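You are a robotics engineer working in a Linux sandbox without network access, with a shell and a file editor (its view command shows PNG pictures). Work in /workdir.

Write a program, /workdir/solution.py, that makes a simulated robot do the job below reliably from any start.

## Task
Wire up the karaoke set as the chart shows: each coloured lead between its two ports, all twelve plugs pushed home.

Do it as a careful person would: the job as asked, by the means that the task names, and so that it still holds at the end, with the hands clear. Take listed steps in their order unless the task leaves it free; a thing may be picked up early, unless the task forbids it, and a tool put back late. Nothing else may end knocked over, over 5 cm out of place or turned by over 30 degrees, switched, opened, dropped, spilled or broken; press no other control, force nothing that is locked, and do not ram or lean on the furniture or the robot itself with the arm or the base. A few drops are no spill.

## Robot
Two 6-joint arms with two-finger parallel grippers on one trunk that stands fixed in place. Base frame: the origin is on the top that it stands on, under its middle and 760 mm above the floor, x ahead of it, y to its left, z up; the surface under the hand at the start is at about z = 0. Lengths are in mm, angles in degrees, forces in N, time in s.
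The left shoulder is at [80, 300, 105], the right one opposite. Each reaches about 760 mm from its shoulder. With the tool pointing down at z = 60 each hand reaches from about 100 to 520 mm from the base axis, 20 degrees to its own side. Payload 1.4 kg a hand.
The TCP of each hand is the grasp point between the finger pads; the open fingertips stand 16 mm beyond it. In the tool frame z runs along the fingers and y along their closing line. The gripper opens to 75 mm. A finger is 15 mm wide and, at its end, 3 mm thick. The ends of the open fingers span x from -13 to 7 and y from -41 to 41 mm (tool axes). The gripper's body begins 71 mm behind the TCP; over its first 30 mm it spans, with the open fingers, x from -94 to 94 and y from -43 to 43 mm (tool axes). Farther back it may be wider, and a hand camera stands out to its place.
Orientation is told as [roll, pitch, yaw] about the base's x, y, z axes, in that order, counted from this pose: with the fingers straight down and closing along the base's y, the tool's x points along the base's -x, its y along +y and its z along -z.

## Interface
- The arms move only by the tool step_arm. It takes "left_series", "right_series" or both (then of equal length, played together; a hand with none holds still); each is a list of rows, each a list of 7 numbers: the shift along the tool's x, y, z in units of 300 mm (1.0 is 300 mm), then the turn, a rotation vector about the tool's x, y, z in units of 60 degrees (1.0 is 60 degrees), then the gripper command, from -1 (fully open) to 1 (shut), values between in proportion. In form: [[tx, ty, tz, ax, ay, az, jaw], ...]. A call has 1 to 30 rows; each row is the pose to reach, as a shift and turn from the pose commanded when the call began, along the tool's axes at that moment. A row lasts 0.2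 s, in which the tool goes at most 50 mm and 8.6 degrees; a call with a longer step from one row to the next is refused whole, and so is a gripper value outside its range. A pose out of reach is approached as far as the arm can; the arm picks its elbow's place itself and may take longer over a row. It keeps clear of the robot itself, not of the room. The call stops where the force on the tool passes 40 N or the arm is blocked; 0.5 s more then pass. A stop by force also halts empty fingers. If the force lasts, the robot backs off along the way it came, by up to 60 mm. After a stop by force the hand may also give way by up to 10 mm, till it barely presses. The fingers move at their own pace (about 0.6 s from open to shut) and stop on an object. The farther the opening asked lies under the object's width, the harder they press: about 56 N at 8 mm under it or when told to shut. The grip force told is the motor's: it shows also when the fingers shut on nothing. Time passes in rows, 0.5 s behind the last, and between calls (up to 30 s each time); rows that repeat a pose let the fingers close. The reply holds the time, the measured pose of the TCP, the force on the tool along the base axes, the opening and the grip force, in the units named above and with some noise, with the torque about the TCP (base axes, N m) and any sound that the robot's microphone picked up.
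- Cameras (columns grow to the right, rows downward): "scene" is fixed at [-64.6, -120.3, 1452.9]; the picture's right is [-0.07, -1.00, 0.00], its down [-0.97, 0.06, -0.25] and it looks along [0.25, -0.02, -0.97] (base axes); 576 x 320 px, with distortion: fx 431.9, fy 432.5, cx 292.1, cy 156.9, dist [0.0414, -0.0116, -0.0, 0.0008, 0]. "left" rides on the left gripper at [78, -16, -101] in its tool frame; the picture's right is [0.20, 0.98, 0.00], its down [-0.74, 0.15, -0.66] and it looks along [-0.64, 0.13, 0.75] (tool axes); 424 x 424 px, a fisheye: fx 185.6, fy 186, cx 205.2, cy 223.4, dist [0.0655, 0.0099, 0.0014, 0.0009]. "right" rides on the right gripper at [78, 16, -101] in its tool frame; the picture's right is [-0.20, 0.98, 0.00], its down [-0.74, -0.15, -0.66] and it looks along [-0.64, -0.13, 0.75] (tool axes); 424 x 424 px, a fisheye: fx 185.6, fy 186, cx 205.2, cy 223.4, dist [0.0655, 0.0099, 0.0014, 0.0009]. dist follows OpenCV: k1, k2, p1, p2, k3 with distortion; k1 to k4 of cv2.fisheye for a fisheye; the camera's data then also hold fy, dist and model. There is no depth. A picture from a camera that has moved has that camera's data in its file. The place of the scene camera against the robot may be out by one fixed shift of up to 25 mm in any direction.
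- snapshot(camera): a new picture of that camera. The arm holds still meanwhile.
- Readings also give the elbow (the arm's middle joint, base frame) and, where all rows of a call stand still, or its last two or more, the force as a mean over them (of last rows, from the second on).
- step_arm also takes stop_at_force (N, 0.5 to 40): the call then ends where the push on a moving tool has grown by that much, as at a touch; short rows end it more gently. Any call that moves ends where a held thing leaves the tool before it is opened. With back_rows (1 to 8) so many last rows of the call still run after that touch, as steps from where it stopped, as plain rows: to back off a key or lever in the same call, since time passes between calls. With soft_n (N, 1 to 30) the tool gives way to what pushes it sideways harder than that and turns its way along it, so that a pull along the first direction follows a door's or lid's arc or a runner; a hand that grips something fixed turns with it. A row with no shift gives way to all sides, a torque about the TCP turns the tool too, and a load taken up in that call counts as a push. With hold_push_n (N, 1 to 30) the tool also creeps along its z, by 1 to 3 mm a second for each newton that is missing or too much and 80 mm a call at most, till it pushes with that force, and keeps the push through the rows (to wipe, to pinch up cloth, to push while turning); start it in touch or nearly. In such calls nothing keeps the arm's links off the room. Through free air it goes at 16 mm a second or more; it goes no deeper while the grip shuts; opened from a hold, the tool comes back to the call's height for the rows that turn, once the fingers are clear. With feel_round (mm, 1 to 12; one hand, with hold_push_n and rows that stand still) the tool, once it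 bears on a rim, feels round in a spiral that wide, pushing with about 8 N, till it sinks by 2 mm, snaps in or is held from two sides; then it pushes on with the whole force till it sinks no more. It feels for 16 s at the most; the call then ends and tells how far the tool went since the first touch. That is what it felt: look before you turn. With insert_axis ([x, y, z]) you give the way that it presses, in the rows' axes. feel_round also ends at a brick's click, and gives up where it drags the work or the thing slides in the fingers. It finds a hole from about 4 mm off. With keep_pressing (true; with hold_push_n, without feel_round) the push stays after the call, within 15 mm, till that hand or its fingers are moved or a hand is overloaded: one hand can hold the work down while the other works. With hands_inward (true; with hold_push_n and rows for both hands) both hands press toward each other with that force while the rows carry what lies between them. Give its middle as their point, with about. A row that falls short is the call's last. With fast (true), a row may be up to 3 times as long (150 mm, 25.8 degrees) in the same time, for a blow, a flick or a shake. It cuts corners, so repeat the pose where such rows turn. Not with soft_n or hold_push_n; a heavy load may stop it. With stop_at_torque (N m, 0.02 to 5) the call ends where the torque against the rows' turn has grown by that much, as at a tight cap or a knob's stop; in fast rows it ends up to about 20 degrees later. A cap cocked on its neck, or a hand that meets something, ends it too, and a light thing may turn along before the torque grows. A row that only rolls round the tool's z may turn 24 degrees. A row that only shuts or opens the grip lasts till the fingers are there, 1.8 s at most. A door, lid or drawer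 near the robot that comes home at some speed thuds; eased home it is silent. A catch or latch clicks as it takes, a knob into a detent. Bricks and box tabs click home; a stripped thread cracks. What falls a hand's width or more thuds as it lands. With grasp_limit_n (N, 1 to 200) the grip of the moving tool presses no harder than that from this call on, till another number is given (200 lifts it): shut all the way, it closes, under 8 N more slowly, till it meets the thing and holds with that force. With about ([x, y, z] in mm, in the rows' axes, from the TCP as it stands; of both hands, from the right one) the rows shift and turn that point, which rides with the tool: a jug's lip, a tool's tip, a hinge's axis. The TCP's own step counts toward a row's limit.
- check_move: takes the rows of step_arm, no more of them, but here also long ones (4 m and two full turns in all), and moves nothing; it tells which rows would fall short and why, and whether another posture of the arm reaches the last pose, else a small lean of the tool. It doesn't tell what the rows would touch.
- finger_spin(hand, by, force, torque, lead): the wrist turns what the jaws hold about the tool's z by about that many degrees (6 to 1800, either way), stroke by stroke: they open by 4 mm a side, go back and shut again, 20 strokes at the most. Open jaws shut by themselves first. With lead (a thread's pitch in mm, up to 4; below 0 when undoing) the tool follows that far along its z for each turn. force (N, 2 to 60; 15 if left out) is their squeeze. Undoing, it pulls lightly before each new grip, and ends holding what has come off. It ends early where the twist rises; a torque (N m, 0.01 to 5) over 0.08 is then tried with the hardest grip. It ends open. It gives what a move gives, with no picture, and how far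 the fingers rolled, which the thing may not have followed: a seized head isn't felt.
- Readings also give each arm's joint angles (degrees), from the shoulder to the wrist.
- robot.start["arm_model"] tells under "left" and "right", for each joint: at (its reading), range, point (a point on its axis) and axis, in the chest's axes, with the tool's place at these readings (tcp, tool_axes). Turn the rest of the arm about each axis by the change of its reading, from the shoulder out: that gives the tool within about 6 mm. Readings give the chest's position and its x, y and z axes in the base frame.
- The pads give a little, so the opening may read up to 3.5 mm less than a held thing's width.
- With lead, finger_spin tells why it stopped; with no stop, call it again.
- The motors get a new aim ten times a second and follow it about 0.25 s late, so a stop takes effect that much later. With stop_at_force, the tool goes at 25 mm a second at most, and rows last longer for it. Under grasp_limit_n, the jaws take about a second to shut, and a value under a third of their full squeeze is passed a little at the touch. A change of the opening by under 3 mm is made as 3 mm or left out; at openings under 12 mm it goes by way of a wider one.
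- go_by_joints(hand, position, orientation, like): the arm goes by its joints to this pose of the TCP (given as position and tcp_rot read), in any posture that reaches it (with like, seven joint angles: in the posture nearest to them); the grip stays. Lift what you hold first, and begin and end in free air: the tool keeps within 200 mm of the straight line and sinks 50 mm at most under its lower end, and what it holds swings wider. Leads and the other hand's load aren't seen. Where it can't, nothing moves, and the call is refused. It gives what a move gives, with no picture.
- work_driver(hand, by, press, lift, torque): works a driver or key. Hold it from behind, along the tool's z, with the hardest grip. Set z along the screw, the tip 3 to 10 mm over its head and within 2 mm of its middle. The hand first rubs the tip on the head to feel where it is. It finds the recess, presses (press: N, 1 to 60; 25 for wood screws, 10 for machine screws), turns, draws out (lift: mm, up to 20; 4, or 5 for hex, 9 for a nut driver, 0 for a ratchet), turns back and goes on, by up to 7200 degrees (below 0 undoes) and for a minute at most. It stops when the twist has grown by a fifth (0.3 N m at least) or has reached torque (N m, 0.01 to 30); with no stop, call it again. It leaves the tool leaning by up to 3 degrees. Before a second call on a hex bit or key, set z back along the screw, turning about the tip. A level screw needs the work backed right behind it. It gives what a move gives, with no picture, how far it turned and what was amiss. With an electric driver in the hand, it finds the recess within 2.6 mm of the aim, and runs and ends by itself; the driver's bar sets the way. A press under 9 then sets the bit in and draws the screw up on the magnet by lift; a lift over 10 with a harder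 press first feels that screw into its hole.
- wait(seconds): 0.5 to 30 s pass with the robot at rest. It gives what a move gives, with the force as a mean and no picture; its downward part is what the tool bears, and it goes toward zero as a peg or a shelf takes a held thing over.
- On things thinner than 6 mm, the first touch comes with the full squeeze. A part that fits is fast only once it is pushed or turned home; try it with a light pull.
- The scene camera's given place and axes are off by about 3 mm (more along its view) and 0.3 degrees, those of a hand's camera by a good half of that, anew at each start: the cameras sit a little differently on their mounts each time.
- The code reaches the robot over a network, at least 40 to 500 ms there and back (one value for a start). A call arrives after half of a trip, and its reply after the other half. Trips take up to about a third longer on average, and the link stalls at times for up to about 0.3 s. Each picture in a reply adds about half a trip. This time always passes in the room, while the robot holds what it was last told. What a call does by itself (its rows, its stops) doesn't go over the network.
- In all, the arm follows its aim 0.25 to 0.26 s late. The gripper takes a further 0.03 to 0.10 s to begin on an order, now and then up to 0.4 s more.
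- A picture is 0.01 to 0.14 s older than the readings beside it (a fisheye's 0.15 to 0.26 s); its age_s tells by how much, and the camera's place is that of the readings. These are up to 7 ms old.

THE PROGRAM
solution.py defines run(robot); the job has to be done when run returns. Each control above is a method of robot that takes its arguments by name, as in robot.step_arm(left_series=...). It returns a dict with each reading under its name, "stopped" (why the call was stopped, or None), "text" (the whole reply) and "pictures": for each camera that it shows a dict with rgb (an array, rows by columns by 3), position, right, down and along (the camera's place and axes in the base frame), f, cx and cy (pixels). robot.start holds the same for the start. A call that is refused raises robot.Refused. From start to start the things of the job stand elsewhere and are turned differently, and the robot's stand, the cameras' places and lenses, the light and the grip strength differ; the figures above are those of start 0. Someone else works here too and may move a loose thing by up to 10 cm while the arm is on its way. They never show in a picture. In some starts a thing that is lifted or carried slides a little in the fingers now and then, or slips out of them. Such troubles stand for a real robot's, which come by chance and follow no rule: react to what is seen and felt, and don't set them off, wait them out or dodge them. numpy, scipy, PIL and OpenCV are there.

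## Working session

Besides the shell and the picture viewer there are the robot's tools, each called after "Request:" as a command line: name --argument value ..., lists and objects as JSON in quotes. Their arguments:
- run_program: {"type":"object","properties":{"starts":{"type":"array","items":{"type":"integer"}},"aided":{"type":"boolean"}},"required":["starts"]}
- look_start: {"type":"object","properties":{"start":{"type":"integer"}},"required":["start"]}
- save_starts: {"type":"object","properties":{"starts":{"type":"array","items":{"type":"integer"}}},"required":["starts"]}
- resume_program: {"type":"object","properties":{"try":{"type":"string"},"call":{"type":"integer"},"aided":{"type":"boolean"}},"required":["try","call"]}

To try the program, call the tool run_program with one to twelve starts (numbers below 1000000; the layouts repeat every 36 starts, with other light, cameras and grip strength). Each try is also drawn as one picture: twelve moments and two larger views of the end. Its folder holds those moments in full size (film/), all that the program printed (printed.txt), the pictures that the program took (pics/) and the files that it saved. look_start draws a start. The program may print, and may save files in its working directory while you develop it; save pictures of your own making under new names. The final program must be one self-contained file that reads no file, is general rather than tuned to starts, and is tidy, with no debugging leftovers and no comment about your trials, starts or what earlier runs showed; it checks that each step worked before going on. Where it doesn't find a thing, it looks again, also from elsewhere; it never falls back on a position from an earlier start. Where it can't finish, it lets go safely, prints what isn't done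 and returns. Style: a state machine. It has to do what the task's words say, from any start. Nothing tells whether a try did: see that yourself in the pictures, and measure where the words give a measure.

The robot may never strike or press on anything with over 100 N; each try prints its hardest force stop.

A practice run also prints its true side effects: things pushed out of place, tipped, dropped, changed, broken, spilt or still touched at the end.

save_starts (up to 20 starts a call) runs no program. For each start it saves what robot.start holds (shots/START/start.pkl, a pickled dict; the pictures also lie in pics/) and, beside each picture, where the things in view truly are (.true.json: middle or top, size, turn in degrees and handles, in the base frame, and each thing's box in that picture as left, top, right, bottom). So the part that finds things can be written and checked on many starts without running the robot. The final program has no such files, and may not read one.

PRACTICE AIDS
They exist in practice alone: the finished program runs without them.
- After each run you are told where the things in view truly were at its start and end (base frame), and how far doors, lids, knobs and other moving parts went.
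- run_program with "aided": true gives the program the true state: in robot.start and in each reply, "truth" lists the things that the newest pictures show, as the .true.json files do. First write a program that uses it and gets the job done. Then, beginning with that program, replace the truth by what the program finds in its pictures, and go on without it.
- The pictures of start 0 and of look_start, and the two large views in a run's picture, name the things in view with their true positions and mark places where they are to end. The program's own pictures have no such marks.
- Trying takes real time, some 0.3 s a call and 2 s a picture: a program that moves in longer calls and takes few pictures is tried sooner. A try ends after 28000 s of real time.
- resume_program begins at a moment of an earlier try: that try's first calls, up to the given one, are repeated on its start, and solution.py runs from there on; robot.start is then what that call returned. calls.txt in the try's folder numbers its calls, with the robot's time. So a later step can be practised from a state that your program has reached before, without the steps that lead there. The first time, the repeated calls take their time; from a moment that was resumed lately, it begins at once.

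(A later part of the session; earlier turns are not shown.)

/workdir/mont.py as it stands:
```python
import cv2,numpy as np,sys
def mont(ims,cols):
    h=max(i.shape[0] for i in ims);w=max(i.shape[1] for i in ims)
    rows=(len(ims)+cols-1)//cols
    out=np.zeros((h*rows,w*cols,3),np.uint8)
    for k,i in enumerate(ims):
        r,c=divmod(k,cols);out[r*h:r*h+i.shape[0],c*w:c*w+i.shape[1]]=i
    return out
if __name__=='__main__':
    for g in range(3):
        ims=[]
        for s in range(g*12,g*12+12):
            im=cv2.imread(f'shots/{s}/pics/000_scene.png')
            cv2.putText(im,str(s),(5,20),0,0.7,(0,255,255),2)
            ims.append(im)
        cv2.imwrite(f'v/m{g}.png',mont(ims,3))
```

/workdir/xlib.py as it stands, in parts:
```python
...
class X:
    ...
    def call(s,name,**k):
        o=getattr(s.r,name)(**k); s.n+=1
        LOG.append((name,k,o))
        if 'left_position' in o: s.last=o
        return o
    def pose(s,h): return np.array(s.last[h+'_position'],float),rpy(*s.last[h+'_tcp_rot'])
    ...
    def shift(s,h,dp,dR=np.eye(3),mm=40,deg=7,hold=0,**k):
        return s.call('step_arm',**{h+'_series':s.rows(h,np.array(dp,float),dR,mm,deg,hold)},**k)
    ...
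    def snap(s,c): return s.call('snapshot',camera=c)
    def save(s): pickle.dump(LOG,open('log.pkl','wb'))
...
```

```bash
cd /workdir && ls && cat xlib.py && cat mk.sh && cat cam.py && cat data.py
```

```text
ba.py
ba18.pkl
cam.py
col.py
data.py
e1.py
e2.py
e3.py
e4.py
fg.py
fg2.py
fitfont.py
gm.py
gp.py
mk.sh
mm.py
mont.py
open_left.npy
open_right.npy
ortho.py
ov.py
pics
r1.py
runs
sharp.py
shots
solution.py
src
st.py
start0
tex.pkl
tex.py
up.py
v
vis0.py
xlib.py
zz.py
import numpy as np, pickle, math
from scipy.spatial.transform import Rotation as Rot
R0=np.diag([-1.,1,-1])
def rpy(r,p,y): return Rot.from_euler('xyz',[r,p,y],degrees=True).as_matrix()@R0
def torpy(R): return Rot.from_matrix(R@R0).as_euler('xyz',degrees=True)
LOG=[]
class X:
    def __init__(s,robot):
        s.r=robot; s.last=robot.start; s.jaw={'left':-1.,'right':-1.}; s.n=0
        LOG.append(('start',{},robot.start))
    def call(s,name,**k):
        o=getattr(s.r,name)(**k); s.n+=1
        LOG.append((name,k,o))
        if 'left_position' in o: s.last=o
        return o
    def pose(s,h): return np.array(s.last[h+'_position'],float),rpy(*s.last[h+'_tcp_rot'])
    def rows(s,h,dp,dR,mm=40,deg=7,hold=0,n=None):
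        p,R=s.pose(h)
        t=R.T@dp; w=R.T@Rot.from_matrix(dR).as_rotvec(degrees=True)
        n=n or max(1,math.ceil(np.linalg.norm(t)/mm),math.ceil(np.linalg.norm(w)/deg))
        return [[*map(float,t*k/n/300),*map(float,w*k/n/60),s.jaw[h]] for k in list(range(1,n+1))+[n]*hold]
    def shift(s,h,dp,dR=np.eye(3),mm=40,deg=7,hold=0,**k):
        return s.call('step_arm',**{h+'_series':s.rows(h,np.array(dp,float),dR,mm,deg,hold)},**k)
    def goto(s,h,p,R,it=1,mm=40,v=True,**k):
        for i in range(it):
            p0,Rn=s.pose(h)
            o=s.shift(h,np.array(p)-p0,R@Rn.T,mm=mm,**k)
            p1,R1=s.pose(h)
            if v: print(s.n,h,'goto',np.round(p,1),'err',np.round(p1-p,1),np.round(Rot.from_matrix(R1@R.T).as_rotvec(degrees=True),1),'F',o[h+'_wrist_force'],o['stopped'],'t',o['clock'])
        return o
    def grip(s,h,w,**k):
        s.jaw[h]=float(1-2*w/75)
        return s.call('step_arm',**{h+'_series':[[0,0,0,0,0,0,s.jaw[h]]]},**k)
    def snap(s,c): return s.call('snapshot',camera=c)
    def save(s): pickle.dump(LOG,open('log.pkl','wb'))
def both(x,pl,Rl,pr,Rr,mm=40,deg=7):
    a=[]
    for h,p,R in (('left',pl,Rl),('right',pr,Rr)):
        p0,Rn=x.pose(h); a.append((h,np.array(p)-p0,R@Rn.T))
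    n=max(len(x.rows(h,dp,dR,mm,deg)) for h,dp,dR in a)
    return x.call('step_arm',**{h+'_series':x.rows(h,dp,dR,n=n,hold=1) for h,dp,dR in a})
#!/bin/bash
cat xlib.py $1 > solution.py
import numpy as np, cv2, json, pickle
from scipy.spatial.transform import Rotation as Rot
class Cam:
    def __init__(s,p):
        s.p=np.array(p['position'],float)
        R=np.array([p['right'],p['down'],p['along']],float).T
        u,_,vt=np.linalg.svd(R); s.R=u@vt
        s.f=np.array([p['f'],p.get('fy',p['f'])]); s.c=np.array([p['cx'],p['cy']]); s.k=np.array(p['dist'],float); s.fish=p['model']=='fisheye'
        s.rgb=p.get('rgb')
    def projc(s,q):
        if s.fish:
            r=np.hypot(q[...,0],q[...,1])+1e-12; t=np.arctan2(r,q[...,2]); t2=t*t;k=s.k
            d=t*(1+t2*(k[0]+t2*(k[1]+t2*(k[2]+t2*k[3]))))/r
            return q[...,:2]*d[...,None]*s.f+s.c
        x=q[...,0]/q[...,2];y=q[...,1]/q[...,2];r2=x*x+y*y;k=s.k
        g=1+k[0]*r2+k[1]*r2*r2+k[4]*r2**3
        return np.stack([x*g+2*k[2]*x*y+k[3]*(r2+2*x*x),y*g+k[2]*(r2+2*y*y)+2*k[3]*x*y],-1)*s.f+s.c
    def proj(s,P): return s.projc((np.asarray(P,float)-s.p)@s.R)
    def rayc(s,uv):
        m=(np.asarray(uv,float)-s.c)/s.f
        if s.fish:
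            d=np.hypot(m[...,0],m[...,1])+1e-12;t=d.copy();k=s.k
            for _ in range(10):
                t2=t*t; t=t-(t*(1+t2*(k[0]+t2*(k[1]+t2*(k[2]+t2*k[3]))))-d)/(1+t2*(3*k[0]+t2*(5*k[1]+t2*(7*k[2]+9*t2*k[3]))))
            return np.concatenate([m*(np.sin(t)/d)[...,None],np.cos(t)[...,None]],-1)
        x=m.copy()
        for _ in range(10):
            q=np.concatenate([x,np.ones(x.shape[:-1]+(1,))],-1); x=x+m-(s.projc(q)-s.c)/s.f
        q=np.concatenate([x,np.ones(x.shape[:-1]+(1,))],-1); return q/np.linalg.norm(q,axis=-1,keepdims=True)
    def ray(s,uv): return s.rayc(uv)@s.R.T
    def onz(s,uv,z):
        d=s.ray(uv); return s.p+d*((z-s.p[2])/d[...,2])[...,None]
    def warp(s,P,im=None,interp=cv2.INTER_CUBIC):
        uv=s.proj(P).astype(np.float32); return cv2.remap(s.rgb if im is None else im,uv[...,0],uv[...,1],interp)
def load(path):
    p=json.load(open(path+'.json')); p['rgb']=cv2.imread(path+'.png')[...,::-1].copy(); return Cam(p)
from cam import *
def views(run):
    L=pickle.load(open(f'runs/{run}/log.pkl','rb')); out=[]; last=None
    for k,(n,a,o) in enumerate(L):
        if 'left_position' in o: last=o
        for h,p in o.get('pictures',{}).items():
            c=Cam(p); c.h=h; c.call=k; c.read=last; c.truth=o.get('truth'); c.pic=p; out.append(c)
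    return out,L
def plugs_true(T):
    r=[]
    for t in T:
        if 'plug' in t['name']:
            a=np.radians(t['yaw']+90); r.append((t['name'].split()[0],np.array(t['centre']),np.array([np.cos(a),np.sin(a),0]),t['size']))
    return r
```

```bash
cd /workdir && cat vis0.py && cat fitfont.py && cat e4.py && cat mm.py zz.py up.py
```

```text
from data import *
from xlib import rpy
from scipy.spatial import ConvexHull
UP=np.array([0,0,1.])
def hull_mask(m,uv,val=1):
    cv2.fillConvexPoly(m,cv2.convexHull(np.int32(np.round(uv*8))),val,cv2.LINE_8,3)
def dense(P,n=5):
    P=np.array(P,float); t=np.linspace(0,1,n)[:,None,None,None]
    return (P[:,None]*t+P[None]*(1-t)).reshape(-1,3)
FING=[[(5,0,17.5),(5,3,17.5),(-7,0,16),(-7,3,16),(4,0,-7),(4,9,-7),(-24,0,-7),(-24,4,-7)],
      [(4,0,-7),(4,9,-7),(-24,0,-7),(-24,4,-7),(5,3,-52),(5,25,-52),(-45,0,-34),(-45,8,-34),(5,26,-68),(-60,0,-45)]]
def grip_mask(c,h,read,grow=2):
    R=rpy(*read[h+'_tcp_rot']); p=np.array(read[h+'_position']); w=read[h+'_width']
    m=np.zeros((424,424),np.uint8)
    for s in (1,-1):
        for F in FING:
            P=dense((np.array(F)+[0,w/2,0])*[1,s,1]); hull_mask(m,c.proj(p+P@R.T))
    y=max(38,w/2+20)
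    hull_mask(m,c.proj(p+dense([(x,s*y,z) for x in (2,-94) for s in (1,-1) for z in (-65,-85)])@R.T))
    hull_mask(m,c.proj(p+dense([(x,s*32,z) for x in (-14,-74) for s in (1,-1) for z in (-80,-220)])@R.T))
    v,u=np.mgrid[:424,:424]; m[np.hypot(u-c.c[0],v-c.c[1])>226]=1
    m[[0,-1]]=1;m[:,[0,-1]]=1
    return cv2.dilate(m,np.ones((2*grow+1,)*2,np.uint8))
def frame(q):
    "q=(x,y,yaw deg): origin, right axis, inward normal"
    a=np.radians(q[2]); return np.array([q[0],q[1],0.]),np.array([np.sin(a),-np.cos(a),0]),np.array([np.cos(a),np.sin(a),0])
def fpts(q,ab):
    o,u,n=frame(q); ab=np.asarray(ab,float); return o+ab[...,:1]*u+ab[...,1:2]*UP
if __name__=='__main__':
    V,L=views('006_start18'); V=[v for v in V if v.h!='scene']; ims=[]
    for i in (2,3,6,-1):
        c=V[i]; m=grip_mask(c,c.h,c.read,0); im=np.uint8(255*(c.rgb[...,::-1]/255.)**.6).copy(); im=cv2.resize(im,None,fx=2,fy=2); m=cv2.resize(m,None,fx=2,fy=2)
        cv2.drawContours(im,cv2.findContours(m,cv2.RETR_LIST,cv2.CHAIN_APPROX_NONE)[0],-1,(0,0,255),1); ims.append(im[::-1,::-1][:520,100:750])
    from mont import mont
    cv2.imwrite('v/a.png',mont(ims,2))
import numpy as np, cv2, pickle
from scipy.optimize import minimize
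GLYPHS = {
    ' ': (28, []),
    '1': (56, [[11, 52, 30, 65, 30, 5], [12, 5, 47, 5]]),
    '2': (56, [[10, 54, 18, 64, 37, 64, 44, 55, 42, 43, 10, 12, 10, 5, 46, 5]]),
    'A': (72, [[9, 0, 33, 69, 39, 69, 63, 0], [20, 23, 52, 23]]),
    'B': (72, [[46, 36, 61, 28, 61, 13, 48, 6, 14, 6, 14, 63, 46, 63, 57, 57, 57, 44, 46, 36, 14, 36]]),
    'C': (72, [[60, 52, 51, 62, 30, 64, 15, 54, 11, 35, 15, 15, 30, 5, 51, 6, 62, 18]]),
    'E': (67, [[58, 6, 14, 6, 14, 63, 56, 63], [14, 35, 53, 35]]),
    'F': (61, [[14, 0, 14, 63, 52, 63], [14, 32, 51, 32]]),
    'G': (78, [[62, 53, 53, 63, 30, 64, 15, 54, 11, 35, 15, 15, 30, 5, 52, 5, 66, 13, 66, 31, 45, 31]]),
    'H': (72, [[14, 0, 14, 69], [58, 0, 58, 69], [14, 35, 58, 35]]),
    'I': (28, [[14, 0, 14, 69]]),
    'L': (61, [[14, 69, 14, 6, 53, 6]]),
    'M': (83, [[13, 0, 13, 69, 19, 69, 42, 2, 64, 69, 70, 69, 70, 0]]),
    'N': (72, [[13, 0, 13, 69, 17, 69, 55, 0, 59, 0, 59, 69]]),
    'O': (78, [[48, 64, 30, 64, 15, 54, 11, 35, 15, 15, 30, 5, 48, 5, 63, 15, 67, 35, 63, 54, 48, 64]]),
    'R': (72, [[14, 0, 14, 63, 48, 63, 60, 56, 60, 40, 48, 32, 14, 32], [42, 32, 62, 0]]),
    'S': (67, [[54, 54, 46, 64, 22, 64, 13, 55, 15, 43, 52, 28, 56, 16, 46, 5, 20, 5, 10, 16]]),
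    'T': (61, [[7, 63, 54, 63], [30, 63, 30, 0]]),
    'U': (72, [[13, 69, 13, 20, 22, 6, 48, 6, 58, 20, 58, 69]]),
    'X': (67, [[9, 0, 57, 69], [58, 0, 10, 69]]),
}
def word(text):
    W=sum(GLYPHS[c][0] for c in text); im=np.zeros((70,W),np.uint8); x=0
    for c in text:
        cv2.polylines(im,[np.int32(s).reshape(-1,2)+[x,0] for s in GLYPHS[c][1]],False,255,13); x+=GLYPHS[c][0]
    return np.pad(im,60).astype(np.float32)/255
if __name__=='__main__':
  T=pickle.load(open('tex.pkl','rb')); SIZE={'left':55,'right':55,'mics':75,'music':75,'mixer':125}
  L={'mixer':[('ECHO MIXER',0,71,11),('OUT L',-100,38,8),('MIC 1',-60,38,8),('MIC 2',-20,38,8),('MUSIC L',20,39,5.7),('MUSIC R',60,39,5.7),('OUT R',100,38,8)],
   'mics':[('MICS',0,52,11),('A',-30,37,9),('B',30,37,9)],'music':[('MUSIC',0,52,11),('L',-30,37,9),('R',30,37,9)],'left':[('IN',0,37,9),('LEFT',0,151,11)],'right':[('IN',0,37,9)]}
  for k,ls in L.items():
    t=T[k]; a,b=np.meshgrid(np.arange(t.shape[1])/2-6-SIZE[k],np.arange(t.shape[0])/2-6)
    for text,a0,b0,h in ls:
        w=word(text); W=w.shape[1]-120; m=(abs(a-a0)<W*h/69/2+2)&(b>b0-2)&(b<b0+h+2); wb=cv2.GaussianBlur(w,(0,0),.7*69/h)
        def f(x):
            s=69/x[2]; r=cv2.remap(wb,np.float32(((a[m]-x[0])*s+60+W/2)[None]),np.float32(((b[m]-x[1])*s+60+34.5)[None]),cv2.INTER_LINEAR)[0]
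            return -abs(np.corrcoef(r,t[m])[0,1])
        r=min((minimize(f,[a0,b0+h/2,h*s],method='Nelder-Mead',options=dict(initial_simplex=np.array([a0,b0+h/2,h*s])+np.vstack([np.zeros(3),np.eye(3)*.5]))) for s in (.93,1,1.07)),key=lambda r:r.fun); print(k,text,r.x.round(2),round(-r.fun,3))
  for k,a0 in (('mixer',-60),('mixer',20),('mixer',60),('mics',-30),('mics',30),('music',30),('left',0),('right',0)):
    t=T[k]; a,b=np.meshgrid(np.arange(t.shape[1])/2-6-SIZE[k],np.arange(t.shape[0])/2-6); r=np.hypot(a-a0,b-25.1)
    print(k,a0,np.round([t[abs(r-x)<.3].mean() for x in np.arange(0,11.1,.5)],2).tolist())
  t=T['left']; a,b=np.meshgrid(np.arange(t.shape[1])/2-61,np.arange(t.shape[0])/2-6)
  def f(x):
    r=np.hypot(a-x[0],b-x[1]); m=abs(np.hypot(a,b-99)-43.5)<4; return -np.corrcoef(np.tanh(r[m]-x[2]),t[m])[0,1]
  print(minimize(f,[0.1,99,43.5],method='Nelder-Mead').x)
def run(robot):
    x=X(robot)
    try:
        both(x,[280,297,200],rpy(0,0,0),[280,-297,230],rpy(0,0,90))
        x.grip('left',15); x.grip('right',75)
        both(x,[230,100,150],rpy(0,0,0),[270,-150,300],rpy(0,-30,90))
        x.snap('right')
        both(x,[230,100,150],rpy(0,0,0),[270,-200,220],rpy(0,-50,90))
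        x.snap('right')
        both(x,[230,100,150],rpy(0,0,0),[300,-100,330],rpy(0,-40,90))
        x.snap('right'); x.snap('scene')
        both(x,[250,297,150],rpy(0,0,0),[280,-297,230],rpy(0,0,0))
        for tilt in (30,40,45):
          for px,py in ((240,297),(200,297),(200,250),(200,200),(200,150)):
            p=np.array([px,py,20.]); p0,Rn=x.pose('left')
            o=x.call('check_move',left_series=x.rows('left',p-p0,rpy(0,-tilt,0)@Rn.T,n=1))
            print(tilt,px,py,o['text'][:300], list(o.keys()) if tilt==30 and px==240 else '')
    finally: x.save()
import sys,cv2,glob
from mont import mont
# mm.py out cols scale files...
out,cols,s=sys.argv[1],int(sys.argv[2]),float(sys.argv[3])
ims=[]
for f in sys.argv[4:]:
    im=cv2.imread(f)
    if 'scene' not in f and 'film' not in f: im=im[::-1,::-1]
    im=cv2.resize(im,None,fx=s,fy=s,interpolation=cv2.INTER_CUBIC)
    cv2.putText(im,f.split('/')[-1][:-4],(5,20),0,0.6,(0,255,255),1)
    ims.append(im)
cv2.imwrite(out,mont(ims,cols))
import sys,cv2,numpy as np
from mont import mont
# zz.py out cols scale half files... : crop around the finger tips, upright
out,cols,s,r=sys.argv[1],int(sys.argv[2]),float(sys.argv[3]),int(sys.argv[4])
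ims=[]
for f in sys.argv[5:]:
    im=cv2.imread(f); cx,cy=205,205
    im=im[cy-r:cy+r,cx-r:cx+r][::-1,::-1]
    im=cv2.resize(np.uint8(255*(im/255.)**.65),None,fx=s,fy=s,interpolation=cv2.INTER_CUBIC)
    cv2.putText(im,f.split('/')[-1][:-4],(5,20),0,0.6,(0,255,255),1)
    ims.append(im)
cv2.imwrite(out,mont(ims,cols))
import sys,cv2
src,dst,s=sys.argv[1],sys.argv[2],float(sys.argv[3])
im=cv2.imread(src)
if len(sys.argv)>4:
    x0,y0,x1,y1=map(int,sys.argv[4:8]); im=im[y0:y1,x0:x1]
cv2.imwrite(dst,cv2.resize(im,None,fx=s,fy=s,interpolation=cv2.INTER_CUBIC))
```

View /workdir/start0/pics/000_scene.png

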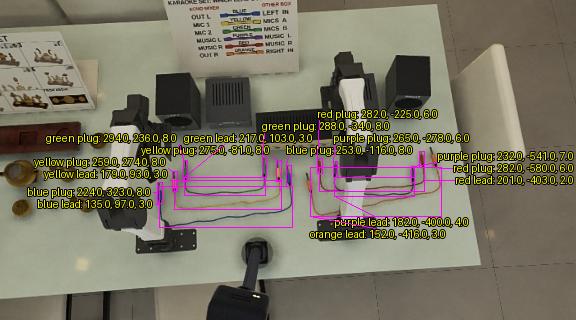

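```bash
cd /workdir && ls runs runs/006_start18/pics | head -120; cat e3.py; cat runs/006_start18/printed.txt | cut -c1-220 | head -60
```

```text
runs:
002_start1
004_start0
005_start18
005_start25
005_start9
006_start18
007_start18

runs/006_start18/pics:
000_left.json
000_left.png
000_right.json
000_right.png
000_scene.json
000_scene.png
005_left.json
005_left.png
006_right.json
006_right.png
008_left.json
008_left.png
009_right.json
009_right.png
011_left.json
011_left.png
012_right.json
012_right.png
014_left.json
014_left.png
015_right.json
015_right.png
023_left.json
023_left.png
026_left.json
026_left.png
033_left.json
033_left.png
037_left.json
037_left.png
039_left.json
039_left.png
044_right.json
044_right.png
047_right.json
047_right.png
054_right.json
054_right.png
058_right.json
058_right.png
060_right.json
060_right.png
063_left.json
063_left.png
067_left.json
067_left.png
070_right.json
070_right.png
071_scene.json
071_scene.png
def run(robot):
    x=X(robot)
    try:
        T=robot.start['truth']
        both(x,[280,297,200],rpy(0,0,-90),[280,-297,200],rpy(0,0,90))
        both(x,[300,250,150],rpy(25,0,0)@rpy(0,0,-90).T@rpy(0,0,-90)@R0@rpy(0,0,-90) if 0 else rpy(0,25,-90),[300,-250,150],rpy(0,25,90))
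        for w in (75,45,15,0):
            x.jaw['left']=x.jaw['right']=1-2*w/75
            o=x.call('step_arm',left_series=[[0]*6+[x.jaw['left']]],right_series=[[0]*6+[x.jaw['left']]])
            print(w,o['left_width'],o['right_width'],o['left_finger_force']); x.snap('left'); x.snap('right')
        both(x,[280,297,200],rpy(0,0,-60),[280,-297,200],rpy(0,0,60))
        both(x,[280,297,150],rpy(0,-20,0),[280,-297,150],rpy(0,-20,0))
        for h,name,pick in (('left','green plug',max),('right','blue plug',min)):
            t=pick([t for t in T if t['name']==name],key=lambda t:t['centre'][1])
            a=t['yaw']+90; d=np.array([math.cos(math.radians(a)),math.sin(math.radians(a)),0])
            c=np.array(t['centre'])-9*d; R=rpy(0,-30,a); g=c-9*d; g[2]=18
            x.grip(h,32)
            x.goto(h,g+[0,0,50],R,it=2); x.snap(h)
            x.goto(h,g+[0,0,8],R,it=2); x.snap(h)
            for k in range(5):
                o=x.shift(h,[0,0,-3],hold=2); print('down',o[h+'_position'],o[h+'_tcp_rot'],o[h+'_wrist_force'])
            x.snap(h)
            o=x.shift(h,[0,0,3],hold=2); print('up',o[h+'_position'],o[h+'_tcp_rot'],o[h+'_wrist_force'])
            o=x.grip(h,0); print('grip',o[h+'_position'],o[h+'_tcp_rot'],o[h+'_wrist_force'],o[h+'_width'],o[h+'_finger_force'])
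            x.snap(h)
            o=x.shift(h,[0,0,40],hold=2); print('up',o[h+'_position'],o[h+'_tcp_rot'],o[h+'_wrist_force'],o[h+'_width'])
            o=x.snap(h); print([t for t in o['truth'] if t['name']==name])
        x.goto('left',[340,176,35],rpy(0,-30,0),it=2); x.snap('left')
        x.goto('left',[380,176,35],rpy(0,-30,0),it=2); x.snap('left')
        x.goto('right',[295,-95,35],rpy(0,-30,0),it=2); x.snap('right')
        x.snap('scene')
    finally: x.save()
75 75.0 75.0 0.0
45 45.0 45.0 0.1
15 14.9 14.9 0.1
0 0.0 0.0 41.0
18 left goto [231.2 182.5  68. ] err [-0.1  2.5  3.4] [-0.5  0.2  0.2] F [2.9, -0.9, 2.8] None t 17.3
19 left goto [231.2 182.5  68. ] err [ 0.7 -1.3  1.3] [-0.4 -0.1 -0. ] F [-0.4, -0.5, 2.3] None t 18.1
21 left goto [231.2 182.5  26. ] err [ 0.3 -1.1  0.1] [-0.  -0.2  0.2] F [1.6, -0.5, 2.4] None t 19.3
22 left goto [231.2 182.5  26. ] err [-0.1 -0.1 -1.1] [ 0.1 -0.1  0.3] F [-1.1, 0.5, 1.6] None t 20.1
down [231.1, 182.1, 20.9] [0.2, -30.1, -7.9] [-0.1, 0.5, 1.3]
down [231.0, 181.6, 20.3] [0.2, -30.1, -8.0] [-0.7, 1.5, 3.2]
down [231.2, 181.9, 20.2] [0.2, -30.1, -8.1] [-2.2, 0.0, 6.9]
down [231.3, 182.0, 20.1] [0.3, -30.1, -8.2] [-3.3, 2.3, 12.0]
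down [231.0, 181.7, 19.8] [0.3, -30.1, -8.3] [-4.5, 3.0, 16.2]
up [231.3, 182.0, 20.0] [0.3, -30.1, -8.3] [-4.2, 1.1, 13.0]
grip [232.2, 177.7, 19.5] [-1.0, -30.0, -8.2] [-4.0, 0.2, 11.2] 13.9 52.6
up [230.0, 182.7, 48.3] [0.6, -29.2, -8.6] [-0.7, 0.3, -1.6] 13.9
[{'name': 'green plug', 'centre': [241.0, -90.0, 8.0], 'size': [15.0, 15.0, 72.0], 'yaw': -100.0, 'tilt': 88, 'foot_top_z': [-2.0, 17.0]}, {'name': 'green plug', 'centre': [246.0, 186.0, 35.0], 'size': [15.0, 15.0, 72.0]
36 right goto [ 263. -175.   68.] err [0.2 1.1 0.9] [ 0.5 -0.3 -0.1] F [1.0, -1.9, 1.2] None t 33.1
37 right goto [ 263. -175.   68.] err [-0.9  0.1 -3.4] [-0.3  0.6 -0. ] F [-1.4, -0.7, -1.5] None t 34.0
39 right goto [ 263. -175.   26.] err [-0.3 -0.2  3.6] [ 0.2 -0.2 -0.1] F [-1.0, 1.6, 2.3] None t 35.1
40 right goto [ 263. -175.   26.] err [ 0.3 -0.1 -1. ] [ 0.1 -0.2 -0. ] F [0.0, -0.2, 1.1] None t 35.9
down [263.9, -174.6, 22.7] [0.1, -30.2, -0.1] [-1.5, 0.7, 1.9]
down [263.8, -175.1, 20.0] [0.0, -30.2, -0.1] [-1.0, 0.3, 1.8]
down [263.6, -174.9, 19.9] [0.0, -30.2, 0.0] [-0.5, 0.5, 4.8]
down [263.5, -174.6, 19.7] [0.0, -30.2, 0.1] [-2.3, -1.3, 8.9]
down [263.7, -174.8, 19.6] [0.0, -30.2, 0.2] [-3.6, -1.9, 12.3]
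up [263.6, -174.6, 19.8] [-0.1, -30.2, 0.3] [-2.2, -2.7, 8.4]
grip [265.6, -172.0, 19.8] [0.9, -30.7, 0.1] [-2.0, 0.0, 6.4] 13.9 53.6
up [262.9, -174.9, 51.8] [-0.5, -29.7, 0.5] [-0.7, -3.4, -3.4] 13.9
[{'name': 'blue plug', 'centre': [278.0, -179.0, 39.0], 'size': [15.0, 15.0, 72.0], 'yaw': -91.0, 'tilt': 89, 'foot_top_z': [31.0, 47.0]}, {'name': 'blue plug', 'centre': [265.0, 266.0, 8.0], 'size': [15.0, 15.0, 72.0], 
53 left goto [340 176  35] err [-0.6  0.4  1.3] [ 0.1 -0.6  0.2] F [-6.8, 0.4, -2.1] None t 47.4
54 left goto [340 176  35] err [ 1.4 -0.6  0.2] [-0.   0.1  0.1] F [-2.9, 1.2, -0.8] None t 48.2
56 left goto [380 176  35] err [-2.  -0.1  0.9] [-0.   0.3  0.1] F [-5.7, 1.4, -2.1] None t 49.2
57 left goto [380 176  35] err [0.  0.4 0. ] [-0.1  0.2  0.3] F [-1.7, 0.1, -0.7] None t 50.0
59 right goto [295 -95  35] err [-1.  -2.   1.4] [-0.1  0.1 -0.2] F [1.6, 1.7, -0.6] None t 51.4
60 right goto [295 -95  35] err [2.2 2.8 0.5] [ 0.3 -0.6 -0. ] F [1.3, -0.1, 0.8] None t 52.2
```

```bash
cd /workdir && P=runs/006_start18/pics; python3 mm.py v/a.png 3 1.4 $P/023_left.png $P/026_left.png $P/039_left.png $P/063_left.png $P/067_left.png $P/070_right.png; cat runs/006_start18/calls.txt | head -20; head -c 1500 shots/18/pics/000_scene.true.json; ls shots/18
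```

```text
1 2.6 s step_arm
2 4.5 s step_arm
3 5.3 s step_arm
4 5.4 s snapshot
5 5.6 s snapshot
6 6.7 s step_arm
7 6.8 s snapshot
8 6.9 s snapshot
9 8.0 s step_arm
10 8.1 s snapshot
11 8.2 s snapshot
12 9.5 s step_arm
13 9.6 s snapshot
14 9.8 s snapshot
15 10.6 s step_arm
16 14.5 s step_arm
17 15.9 s step_arm
18 17.3 s step_arm
19 18.1 s step_arm
20 18.2 s snapshot
{"time_s": 0.0, "things": [{"name": "blue lead", "centre": [170.0, 43.0, 3.0], "corners": [[158.0, 253.0, 2.0], [177.0, -169.0, 2.0], [247.0, -175.0, 8.0], [231.0, 265.0, 8.0]], "top_z": 8.0, "box": [192, 141, 310, 237]}, {"name": "blue plug", "centre": [281.0, -175.0, 8.0], "size": [15.0, 15.0, 72.0], "yaw": -90.0, "tilt": 90, "foot_top_z": [0.0, 15.0], "box": [286, 124, 300, 141]}, {"name": "blue plug", "centre": [265.0, 266.0, 8.0], "size": [15.0, 15.0, 72.0], "yaw": -89.0, "tilt": 90, "foot_top_z": [0.0, 15.0], "box": [180, 202, 193, 220]}, {"name": "yellow lead", "centre": [171.0, 47.0, 5.0], "corners": [[149.0, 210.0, 6.0], [188.0, -124.0, 2.0], [239.0, -129.0, 8.0], [206.0, 226.0, 8.0]], "top_z": 9.0, "box": [206, 150, 297, 232]}, {"name": "yellow plug", "centre": [273.0, -129.0, 8.0], "size": [15.0, 15.0, 72.0], "yaw": -90.0, "tilt": 90, "foot_top_z": [0.0, 15.0], "box": [277, 133, 290, 150]}, {"name": "yellow plug", "centre": [240.0, 228.0, 8.0], "size": [15.0, 15.0, 72.0], "yaw": -86.0, "tilt": 90, "foot_top_z": [-1.0, 16.0], "box": [193, 202, 207, 220]}, {"name": "green lead", "centre": [174.0, 54.0, 3.0], "corners": [[179.0, 182.0, 3.0], [176.0, -78.0, 6.0], [208.0, -85.0, 9.0], [215.0, 185.0, 8.0]], "top_z": 10.0, "box": [215, 165, 288, 219]}, {"name": "green plug", "centre": [241.0, -90.0, 8.0], "size": [15.0, 15.0, 72.0], "yaw": -98.0, "tilt": 88, "foot_top_z": [-2.0, 18.0], "box": [274, 146,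 285, 165]}, {"name": "green plug", "centre": [249.0, 180.0, 8.0], "sipics
start.pkl
```

View /workdir/v/a.png

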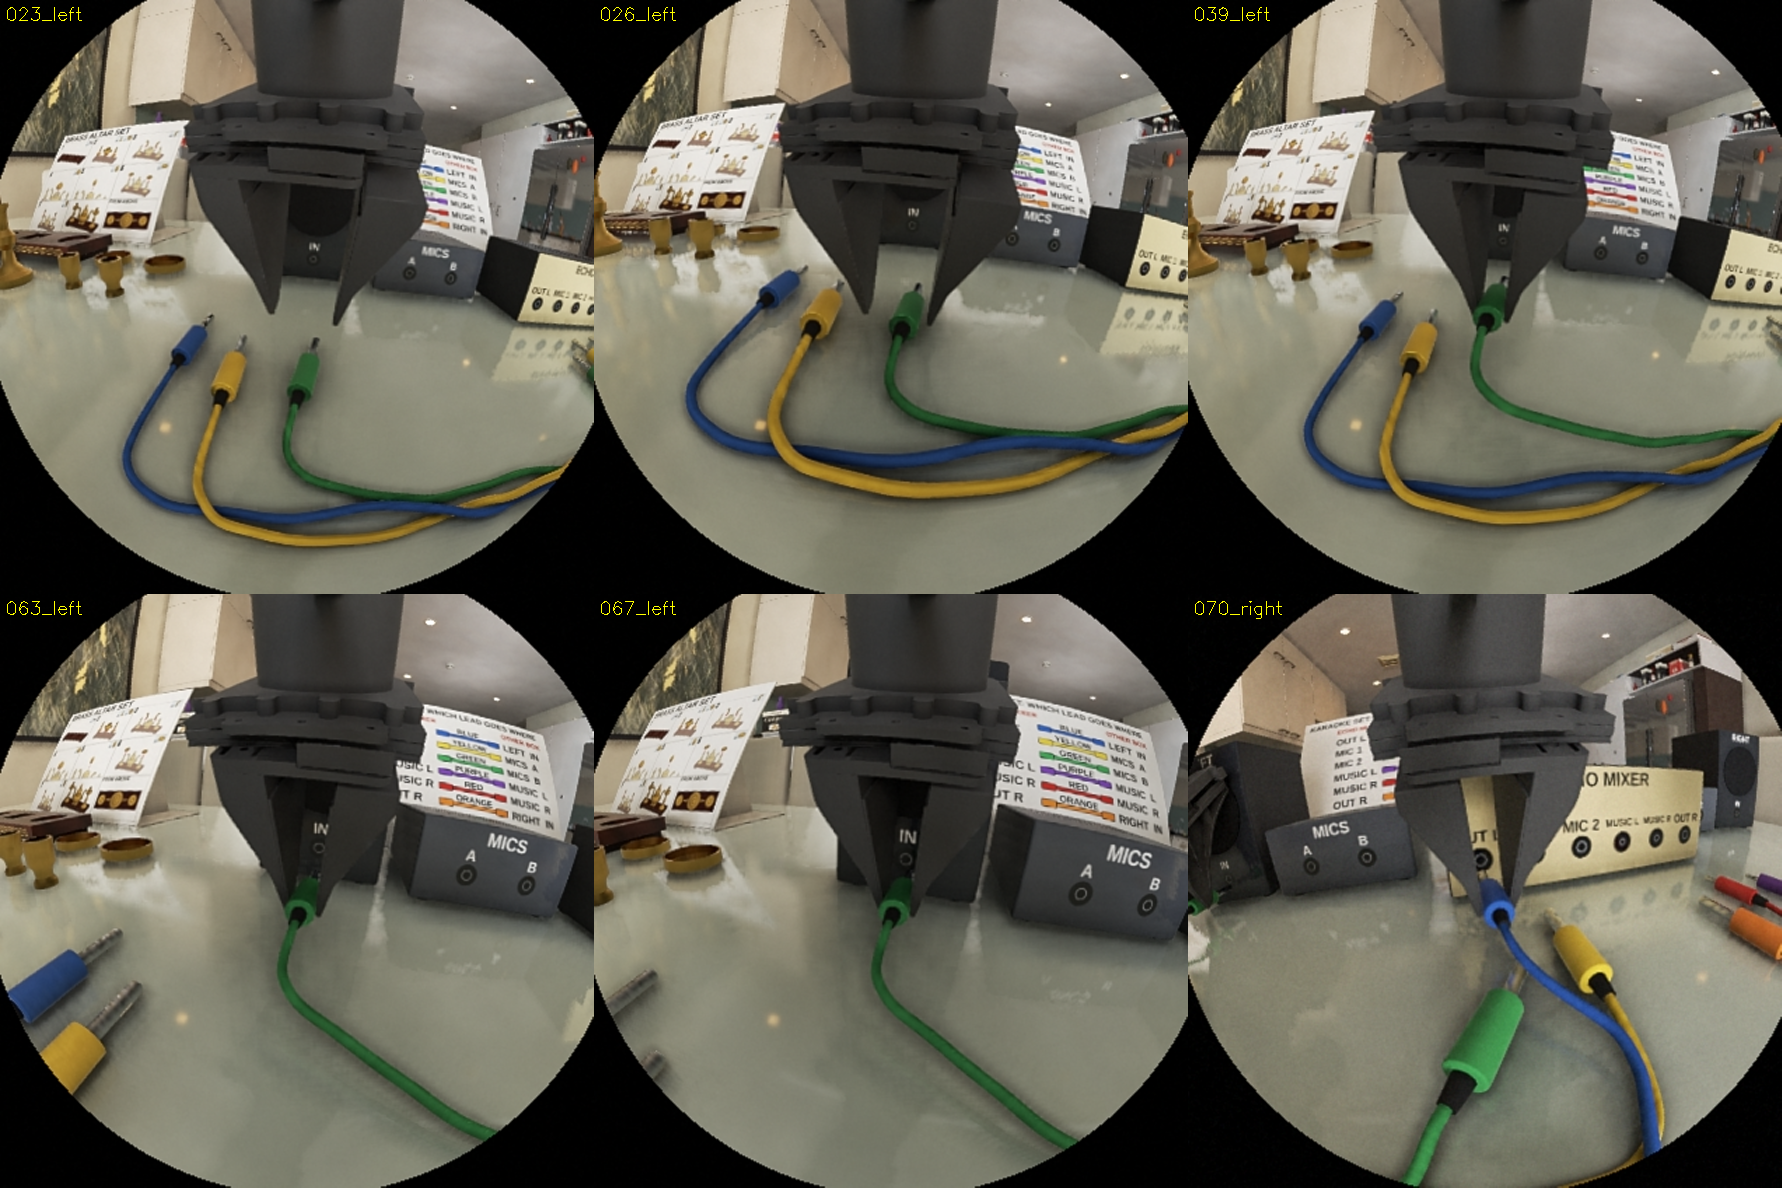

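```bash
cd /workdir && tail -14 runs/006_start18/calls.txt && cat > e5.py <<'EOF'
def port(q,a,z=25.):
    t=math.radians(q[2]); return np.array([q[0]+a*math.sin(t),q[1]-a*math.cos(t),z]),np.array([math.cos(t),math.sin(t),0])
def tru(x,h,name):
    o=x.snap(h); p,R=x.pose(h)
    c=[t for t in o['truth'] if t['name']==name]
    if not c: print('no truth'); return None
    t=min(c,key=lambda t:np.linalg.norm(np.array(t['centre'])-p)); print('   true',t['centre'],t['yaw']+90,t['tilt'],t['foot_top_z']); return t
def show(tag,o,h): print(tag,o[h+'_position'],o[h+'_tcp_rot'],'F',o[h+'_wrist_force'],o[h+'_moment'],o[h+'_width'],o['stopped'],o['clock'])
def run(robot):
    x=X(robot); x.jaw={'left':1.,'right':1.}
    try:
        h,name='right','blue plug'; P,n=port((358.5,-201.3,-.3),-100,25.5)
        for k in range(3):
            t=tru(x,h,name); e=P-n*(36+6)-np.array(t['centre'])
            show('servo',x.shift(h,e,hold=2),h)
        tru(x,h,name)
        p,R=x.pose(h); ax=[float(v) for v in R.T@n]
        o=x.call('step_arm',right_series=[[0]*6+[1.]]*5,hold_push_n=10,feel_round=4,insert_axis=ax); show('feel',o,h); print(o['text'][:900]); tru(x,h,name)
        for f in (10,15,20,25):
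            p,R=x.pose(h); ax=[float(v) for v in R.T@n]
            o=x.call('step_arm',right_series=[[0]*6+[1.]]*10,hold_push_n=f,insert_axis=ax); show('push%d'%f,o,h); print([l for l in o['text'].split('\n') if not l.startswith(('left_','right_','chest'))]); tru(x,h,name)
        x.snap('scene')
    finally: x.save()
EOF
./mk.sh e5.py
```

```text
49 44.6 s step_arm
50 44.7 s snapshot
51 46.0 s step_arm
52 46.1 s snapshot
53 47.4 s step_arm
54 48.2 s step_arm
55 48.3 s snapshot
56 49.2 s step_arm
57 50.0 s step_arm
58 50.1 s snapshot
59 51.4 s step_arm
60 52.2 s step_arm
61 52.3 s snapshot
62 52.4 s snapshot
```

Request:
resume_program --try "006_start18" --call 60 --aided true

```text
start 18: the program ran to its end; ended at 74 s after 18 calls; force stops 0; side effects: kk blue lead a is still touched; kk green lead b is still touched; kk mixer is still touched; picture: runs/008_start18/film.png
truly, at the start (base frame, mm): blue lead middle [170.0, 43.0, 3.0]; blue plug middle [281.0, -175.0, 8.0], turned -90.0 degrees; blue plug middle [265.0, 266.0, 8.0], turned -89.0 degrees; yellow lead middle [171.0, 47.0, 5.0]; yellow plug middle [273.0, -129.0, 8.0], turned -90.0 degrees; yellow plug middle [240.0, 228.0, 8.0], turned -86.0 degrees; green lead middle [174.0, 54.0, 3.0]; green plug middle [241.0, -90.0, 8.0], turned -98.0 degrees; green plug middle [249.0, 180.0, 8.0], turned -98.0 degrees; purple lead middle [208.0, -460.0, 2.0]; purple plug middle [268.0, -320.0, 6.0], turned -86.0 degrees; purple plug middle [275.0, -593.0, 6.0], turned -87.0 degrees; red lead middle [201.0, -452.0, 2.0]; red plug middle [282.0, -275.0, 6.0], turned -90.0 degrees; red plug middle [282.0, -630.0, 6.0], turned -90.0 degrees; orange lead middle [133.0, -445.0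, 3.0]
truly, at the end (base frame, mm): blue lead middle [189.0, 60.0, 17.0]; blue plug middle [358.0, -96.0, 43.0], turned -83.0 degrees; blue plug middle [265.0, 266.0, 8.0], turned -90.0 degrees; yellow lead middle [182.0, 53.0, 4.0]; yellow plug middle [273.0, -129.0, 8.0], turned -93.0 degrees; yellow plug middle [240.0, 228.0, 8.0], turned -89.0 degrees; green lead middle [257.0, 64.0, 8.0]; green plug middle [242.0, -87.0, 8.0], turned -122.0 degrees; green plug middle [396.0, 179.0, 23.0], turned -89.0 degrees; purple lead middle [208.0, -460.0, 2.0]; purple plug middle [268.0, -320.0, 6.0], turned -86.0 degrees; purple plug middle [275.0, -593.0, 6.0], turned -87.0 degrees; red lead middle [201.0, -452.0, 2.0]; red plug middle [282.0, -275.0, 6.0], turned -90.0 degrees; red plug middle [282.0, -630.0, 6.0], turned -90.0 degrees; orange lead middle [133.0, -445.0, 3.0]
.04, 0.0] 13.9 None 53.6
   true [316.0, -101.0, 23.0] -1.0 90 [15.0, 30.0]
servo [301.9, -96.2, 38.1] [-0.1, -30.4, 0.0] F [0.0, 0.1, -1.4] [0.04, -0.02, -0.01] 13.9 None 55.0
   true [317.0, -101.0, 25.0] -1.0 90 [17.0, 33.0]
servo [302.0, -96.1, 38.2] [-0.1, -30.4, -0.1] F [-0.5, -0.5, -1.7] [0.01, -0.04, -0.02] 13.9 None 56.4
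   true [317.0, -101.0, 25.0] -1.0 90 [17.0, 33.0]
feel [317.7, -96.5, 41.0] [-1.6, -25.0, 2.4] F [1.7, 1.1, -0.2] [-0.04, 0.12, 0.01] 13.6 stopped in row 5 (right hand): it sank and bears again, or is held from two sides; the commanded pose is now the measured one 62.8
clock: 62.8
left_position: [380.1, 176.2, 35.3]
left_tcp_rot: [-0.1, -29.8, 0.3]
left_wrist_force: [0.1, 0.0, 0.1]
left_mean force: [-1.51, 0.1, -0.18]
left_moment: [0.0, 0.02, 0.01]
left_width: 13.9
left_finger_force: 53.1
left_joint angles: [24.2, 3.7, 0.0, 123.8, 24.9, 101.9, 21.6]
left_elbow: [93.8, 285.0, 368.0]
right_position: [317.7, -96.5, 41.0]
right_tcp_rot: [-1.6, -25.0, 2.4]
right_wrist_force: [1.7, 1.1, -0.2]
right_mean force: [-8.89, -3.38, 3.3]
right_moment: [-0.04, 0.12, 0.01]
right_width: 13.6
right_finger_force: 53.4
right_joint angles: [42.4, 5.9, 0.0, 118.1, 37.4, 107.0, 37.5]
right_elbow: [94.9, -268.1, 367.9]
right joints allow a turn about the tool's z of: [80.0, -160.0]
the right tool went since the first touch: [9.2, 0.3, -0.9]
chest position: [0.1, -0.0, 104.8]
chest axes: [[1.0, 0.0, 0.0], [0.0, 1.0, 0.0], [0.0, 0.0, 1.0]]
stopped in row 5 (right hand): it sank
   true [331.0, -101.0, 28.0] 1.0 93 [18.0, 39.0]
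push10 [320.7, -98.2, 42.6] [-1.9, -21.8, 3.2] F [-10.7, -1.4, 2.7] [0.06, -1.02, -0.17] 13.6 None 65.6
['clock: 65.6', "right joints allow a turn about the tool's z of: [80.0, -160.0]"]
   true [332.0, -101.0, 30.0] 2.0 90 [22.0, 38.0]
push15 [318.3, -99.2, 44.8] [-2.2, -18.2, 4.0] F [-14.8, -0.6, 7.3] [0.02, -1.25, -0.22] 13.6 None 68.4
['clock: 68.4', "right joints allow a turn about the tool's z of: [80.0, -160.0]"]
   true [329.0, -102.0, 32.0] 3.0 86 [21.0, 43.0]
push20 [320.5, -99.7, 49.1] [-2.0, -14.1, 5.1] F [-18.9, 0.6, 9.3] [-0.3, -1.34, -0.24] 13.3 None 71.2
['clock: 71.2', "right joints allow a turn about the tool's z of: [90.0, -150.0]"]
   true [329.0, -101.0, 36.0] 5.0 81 [22.0, 49.0]
push25 [351.5, -95.9, 57.1] [-0.5, -11.7, 5.8] F [-18.1, -0.9, 4.6] [0.01, -0.43, -0.04] 13.3 None 74.0
['clock: 74.0', "right joints allow a turn about the tool's z of: [90.0, -150.0]"]
   true [358.0, -96.0, 43.0] 7.0 73 [24.0, 61.0]
```

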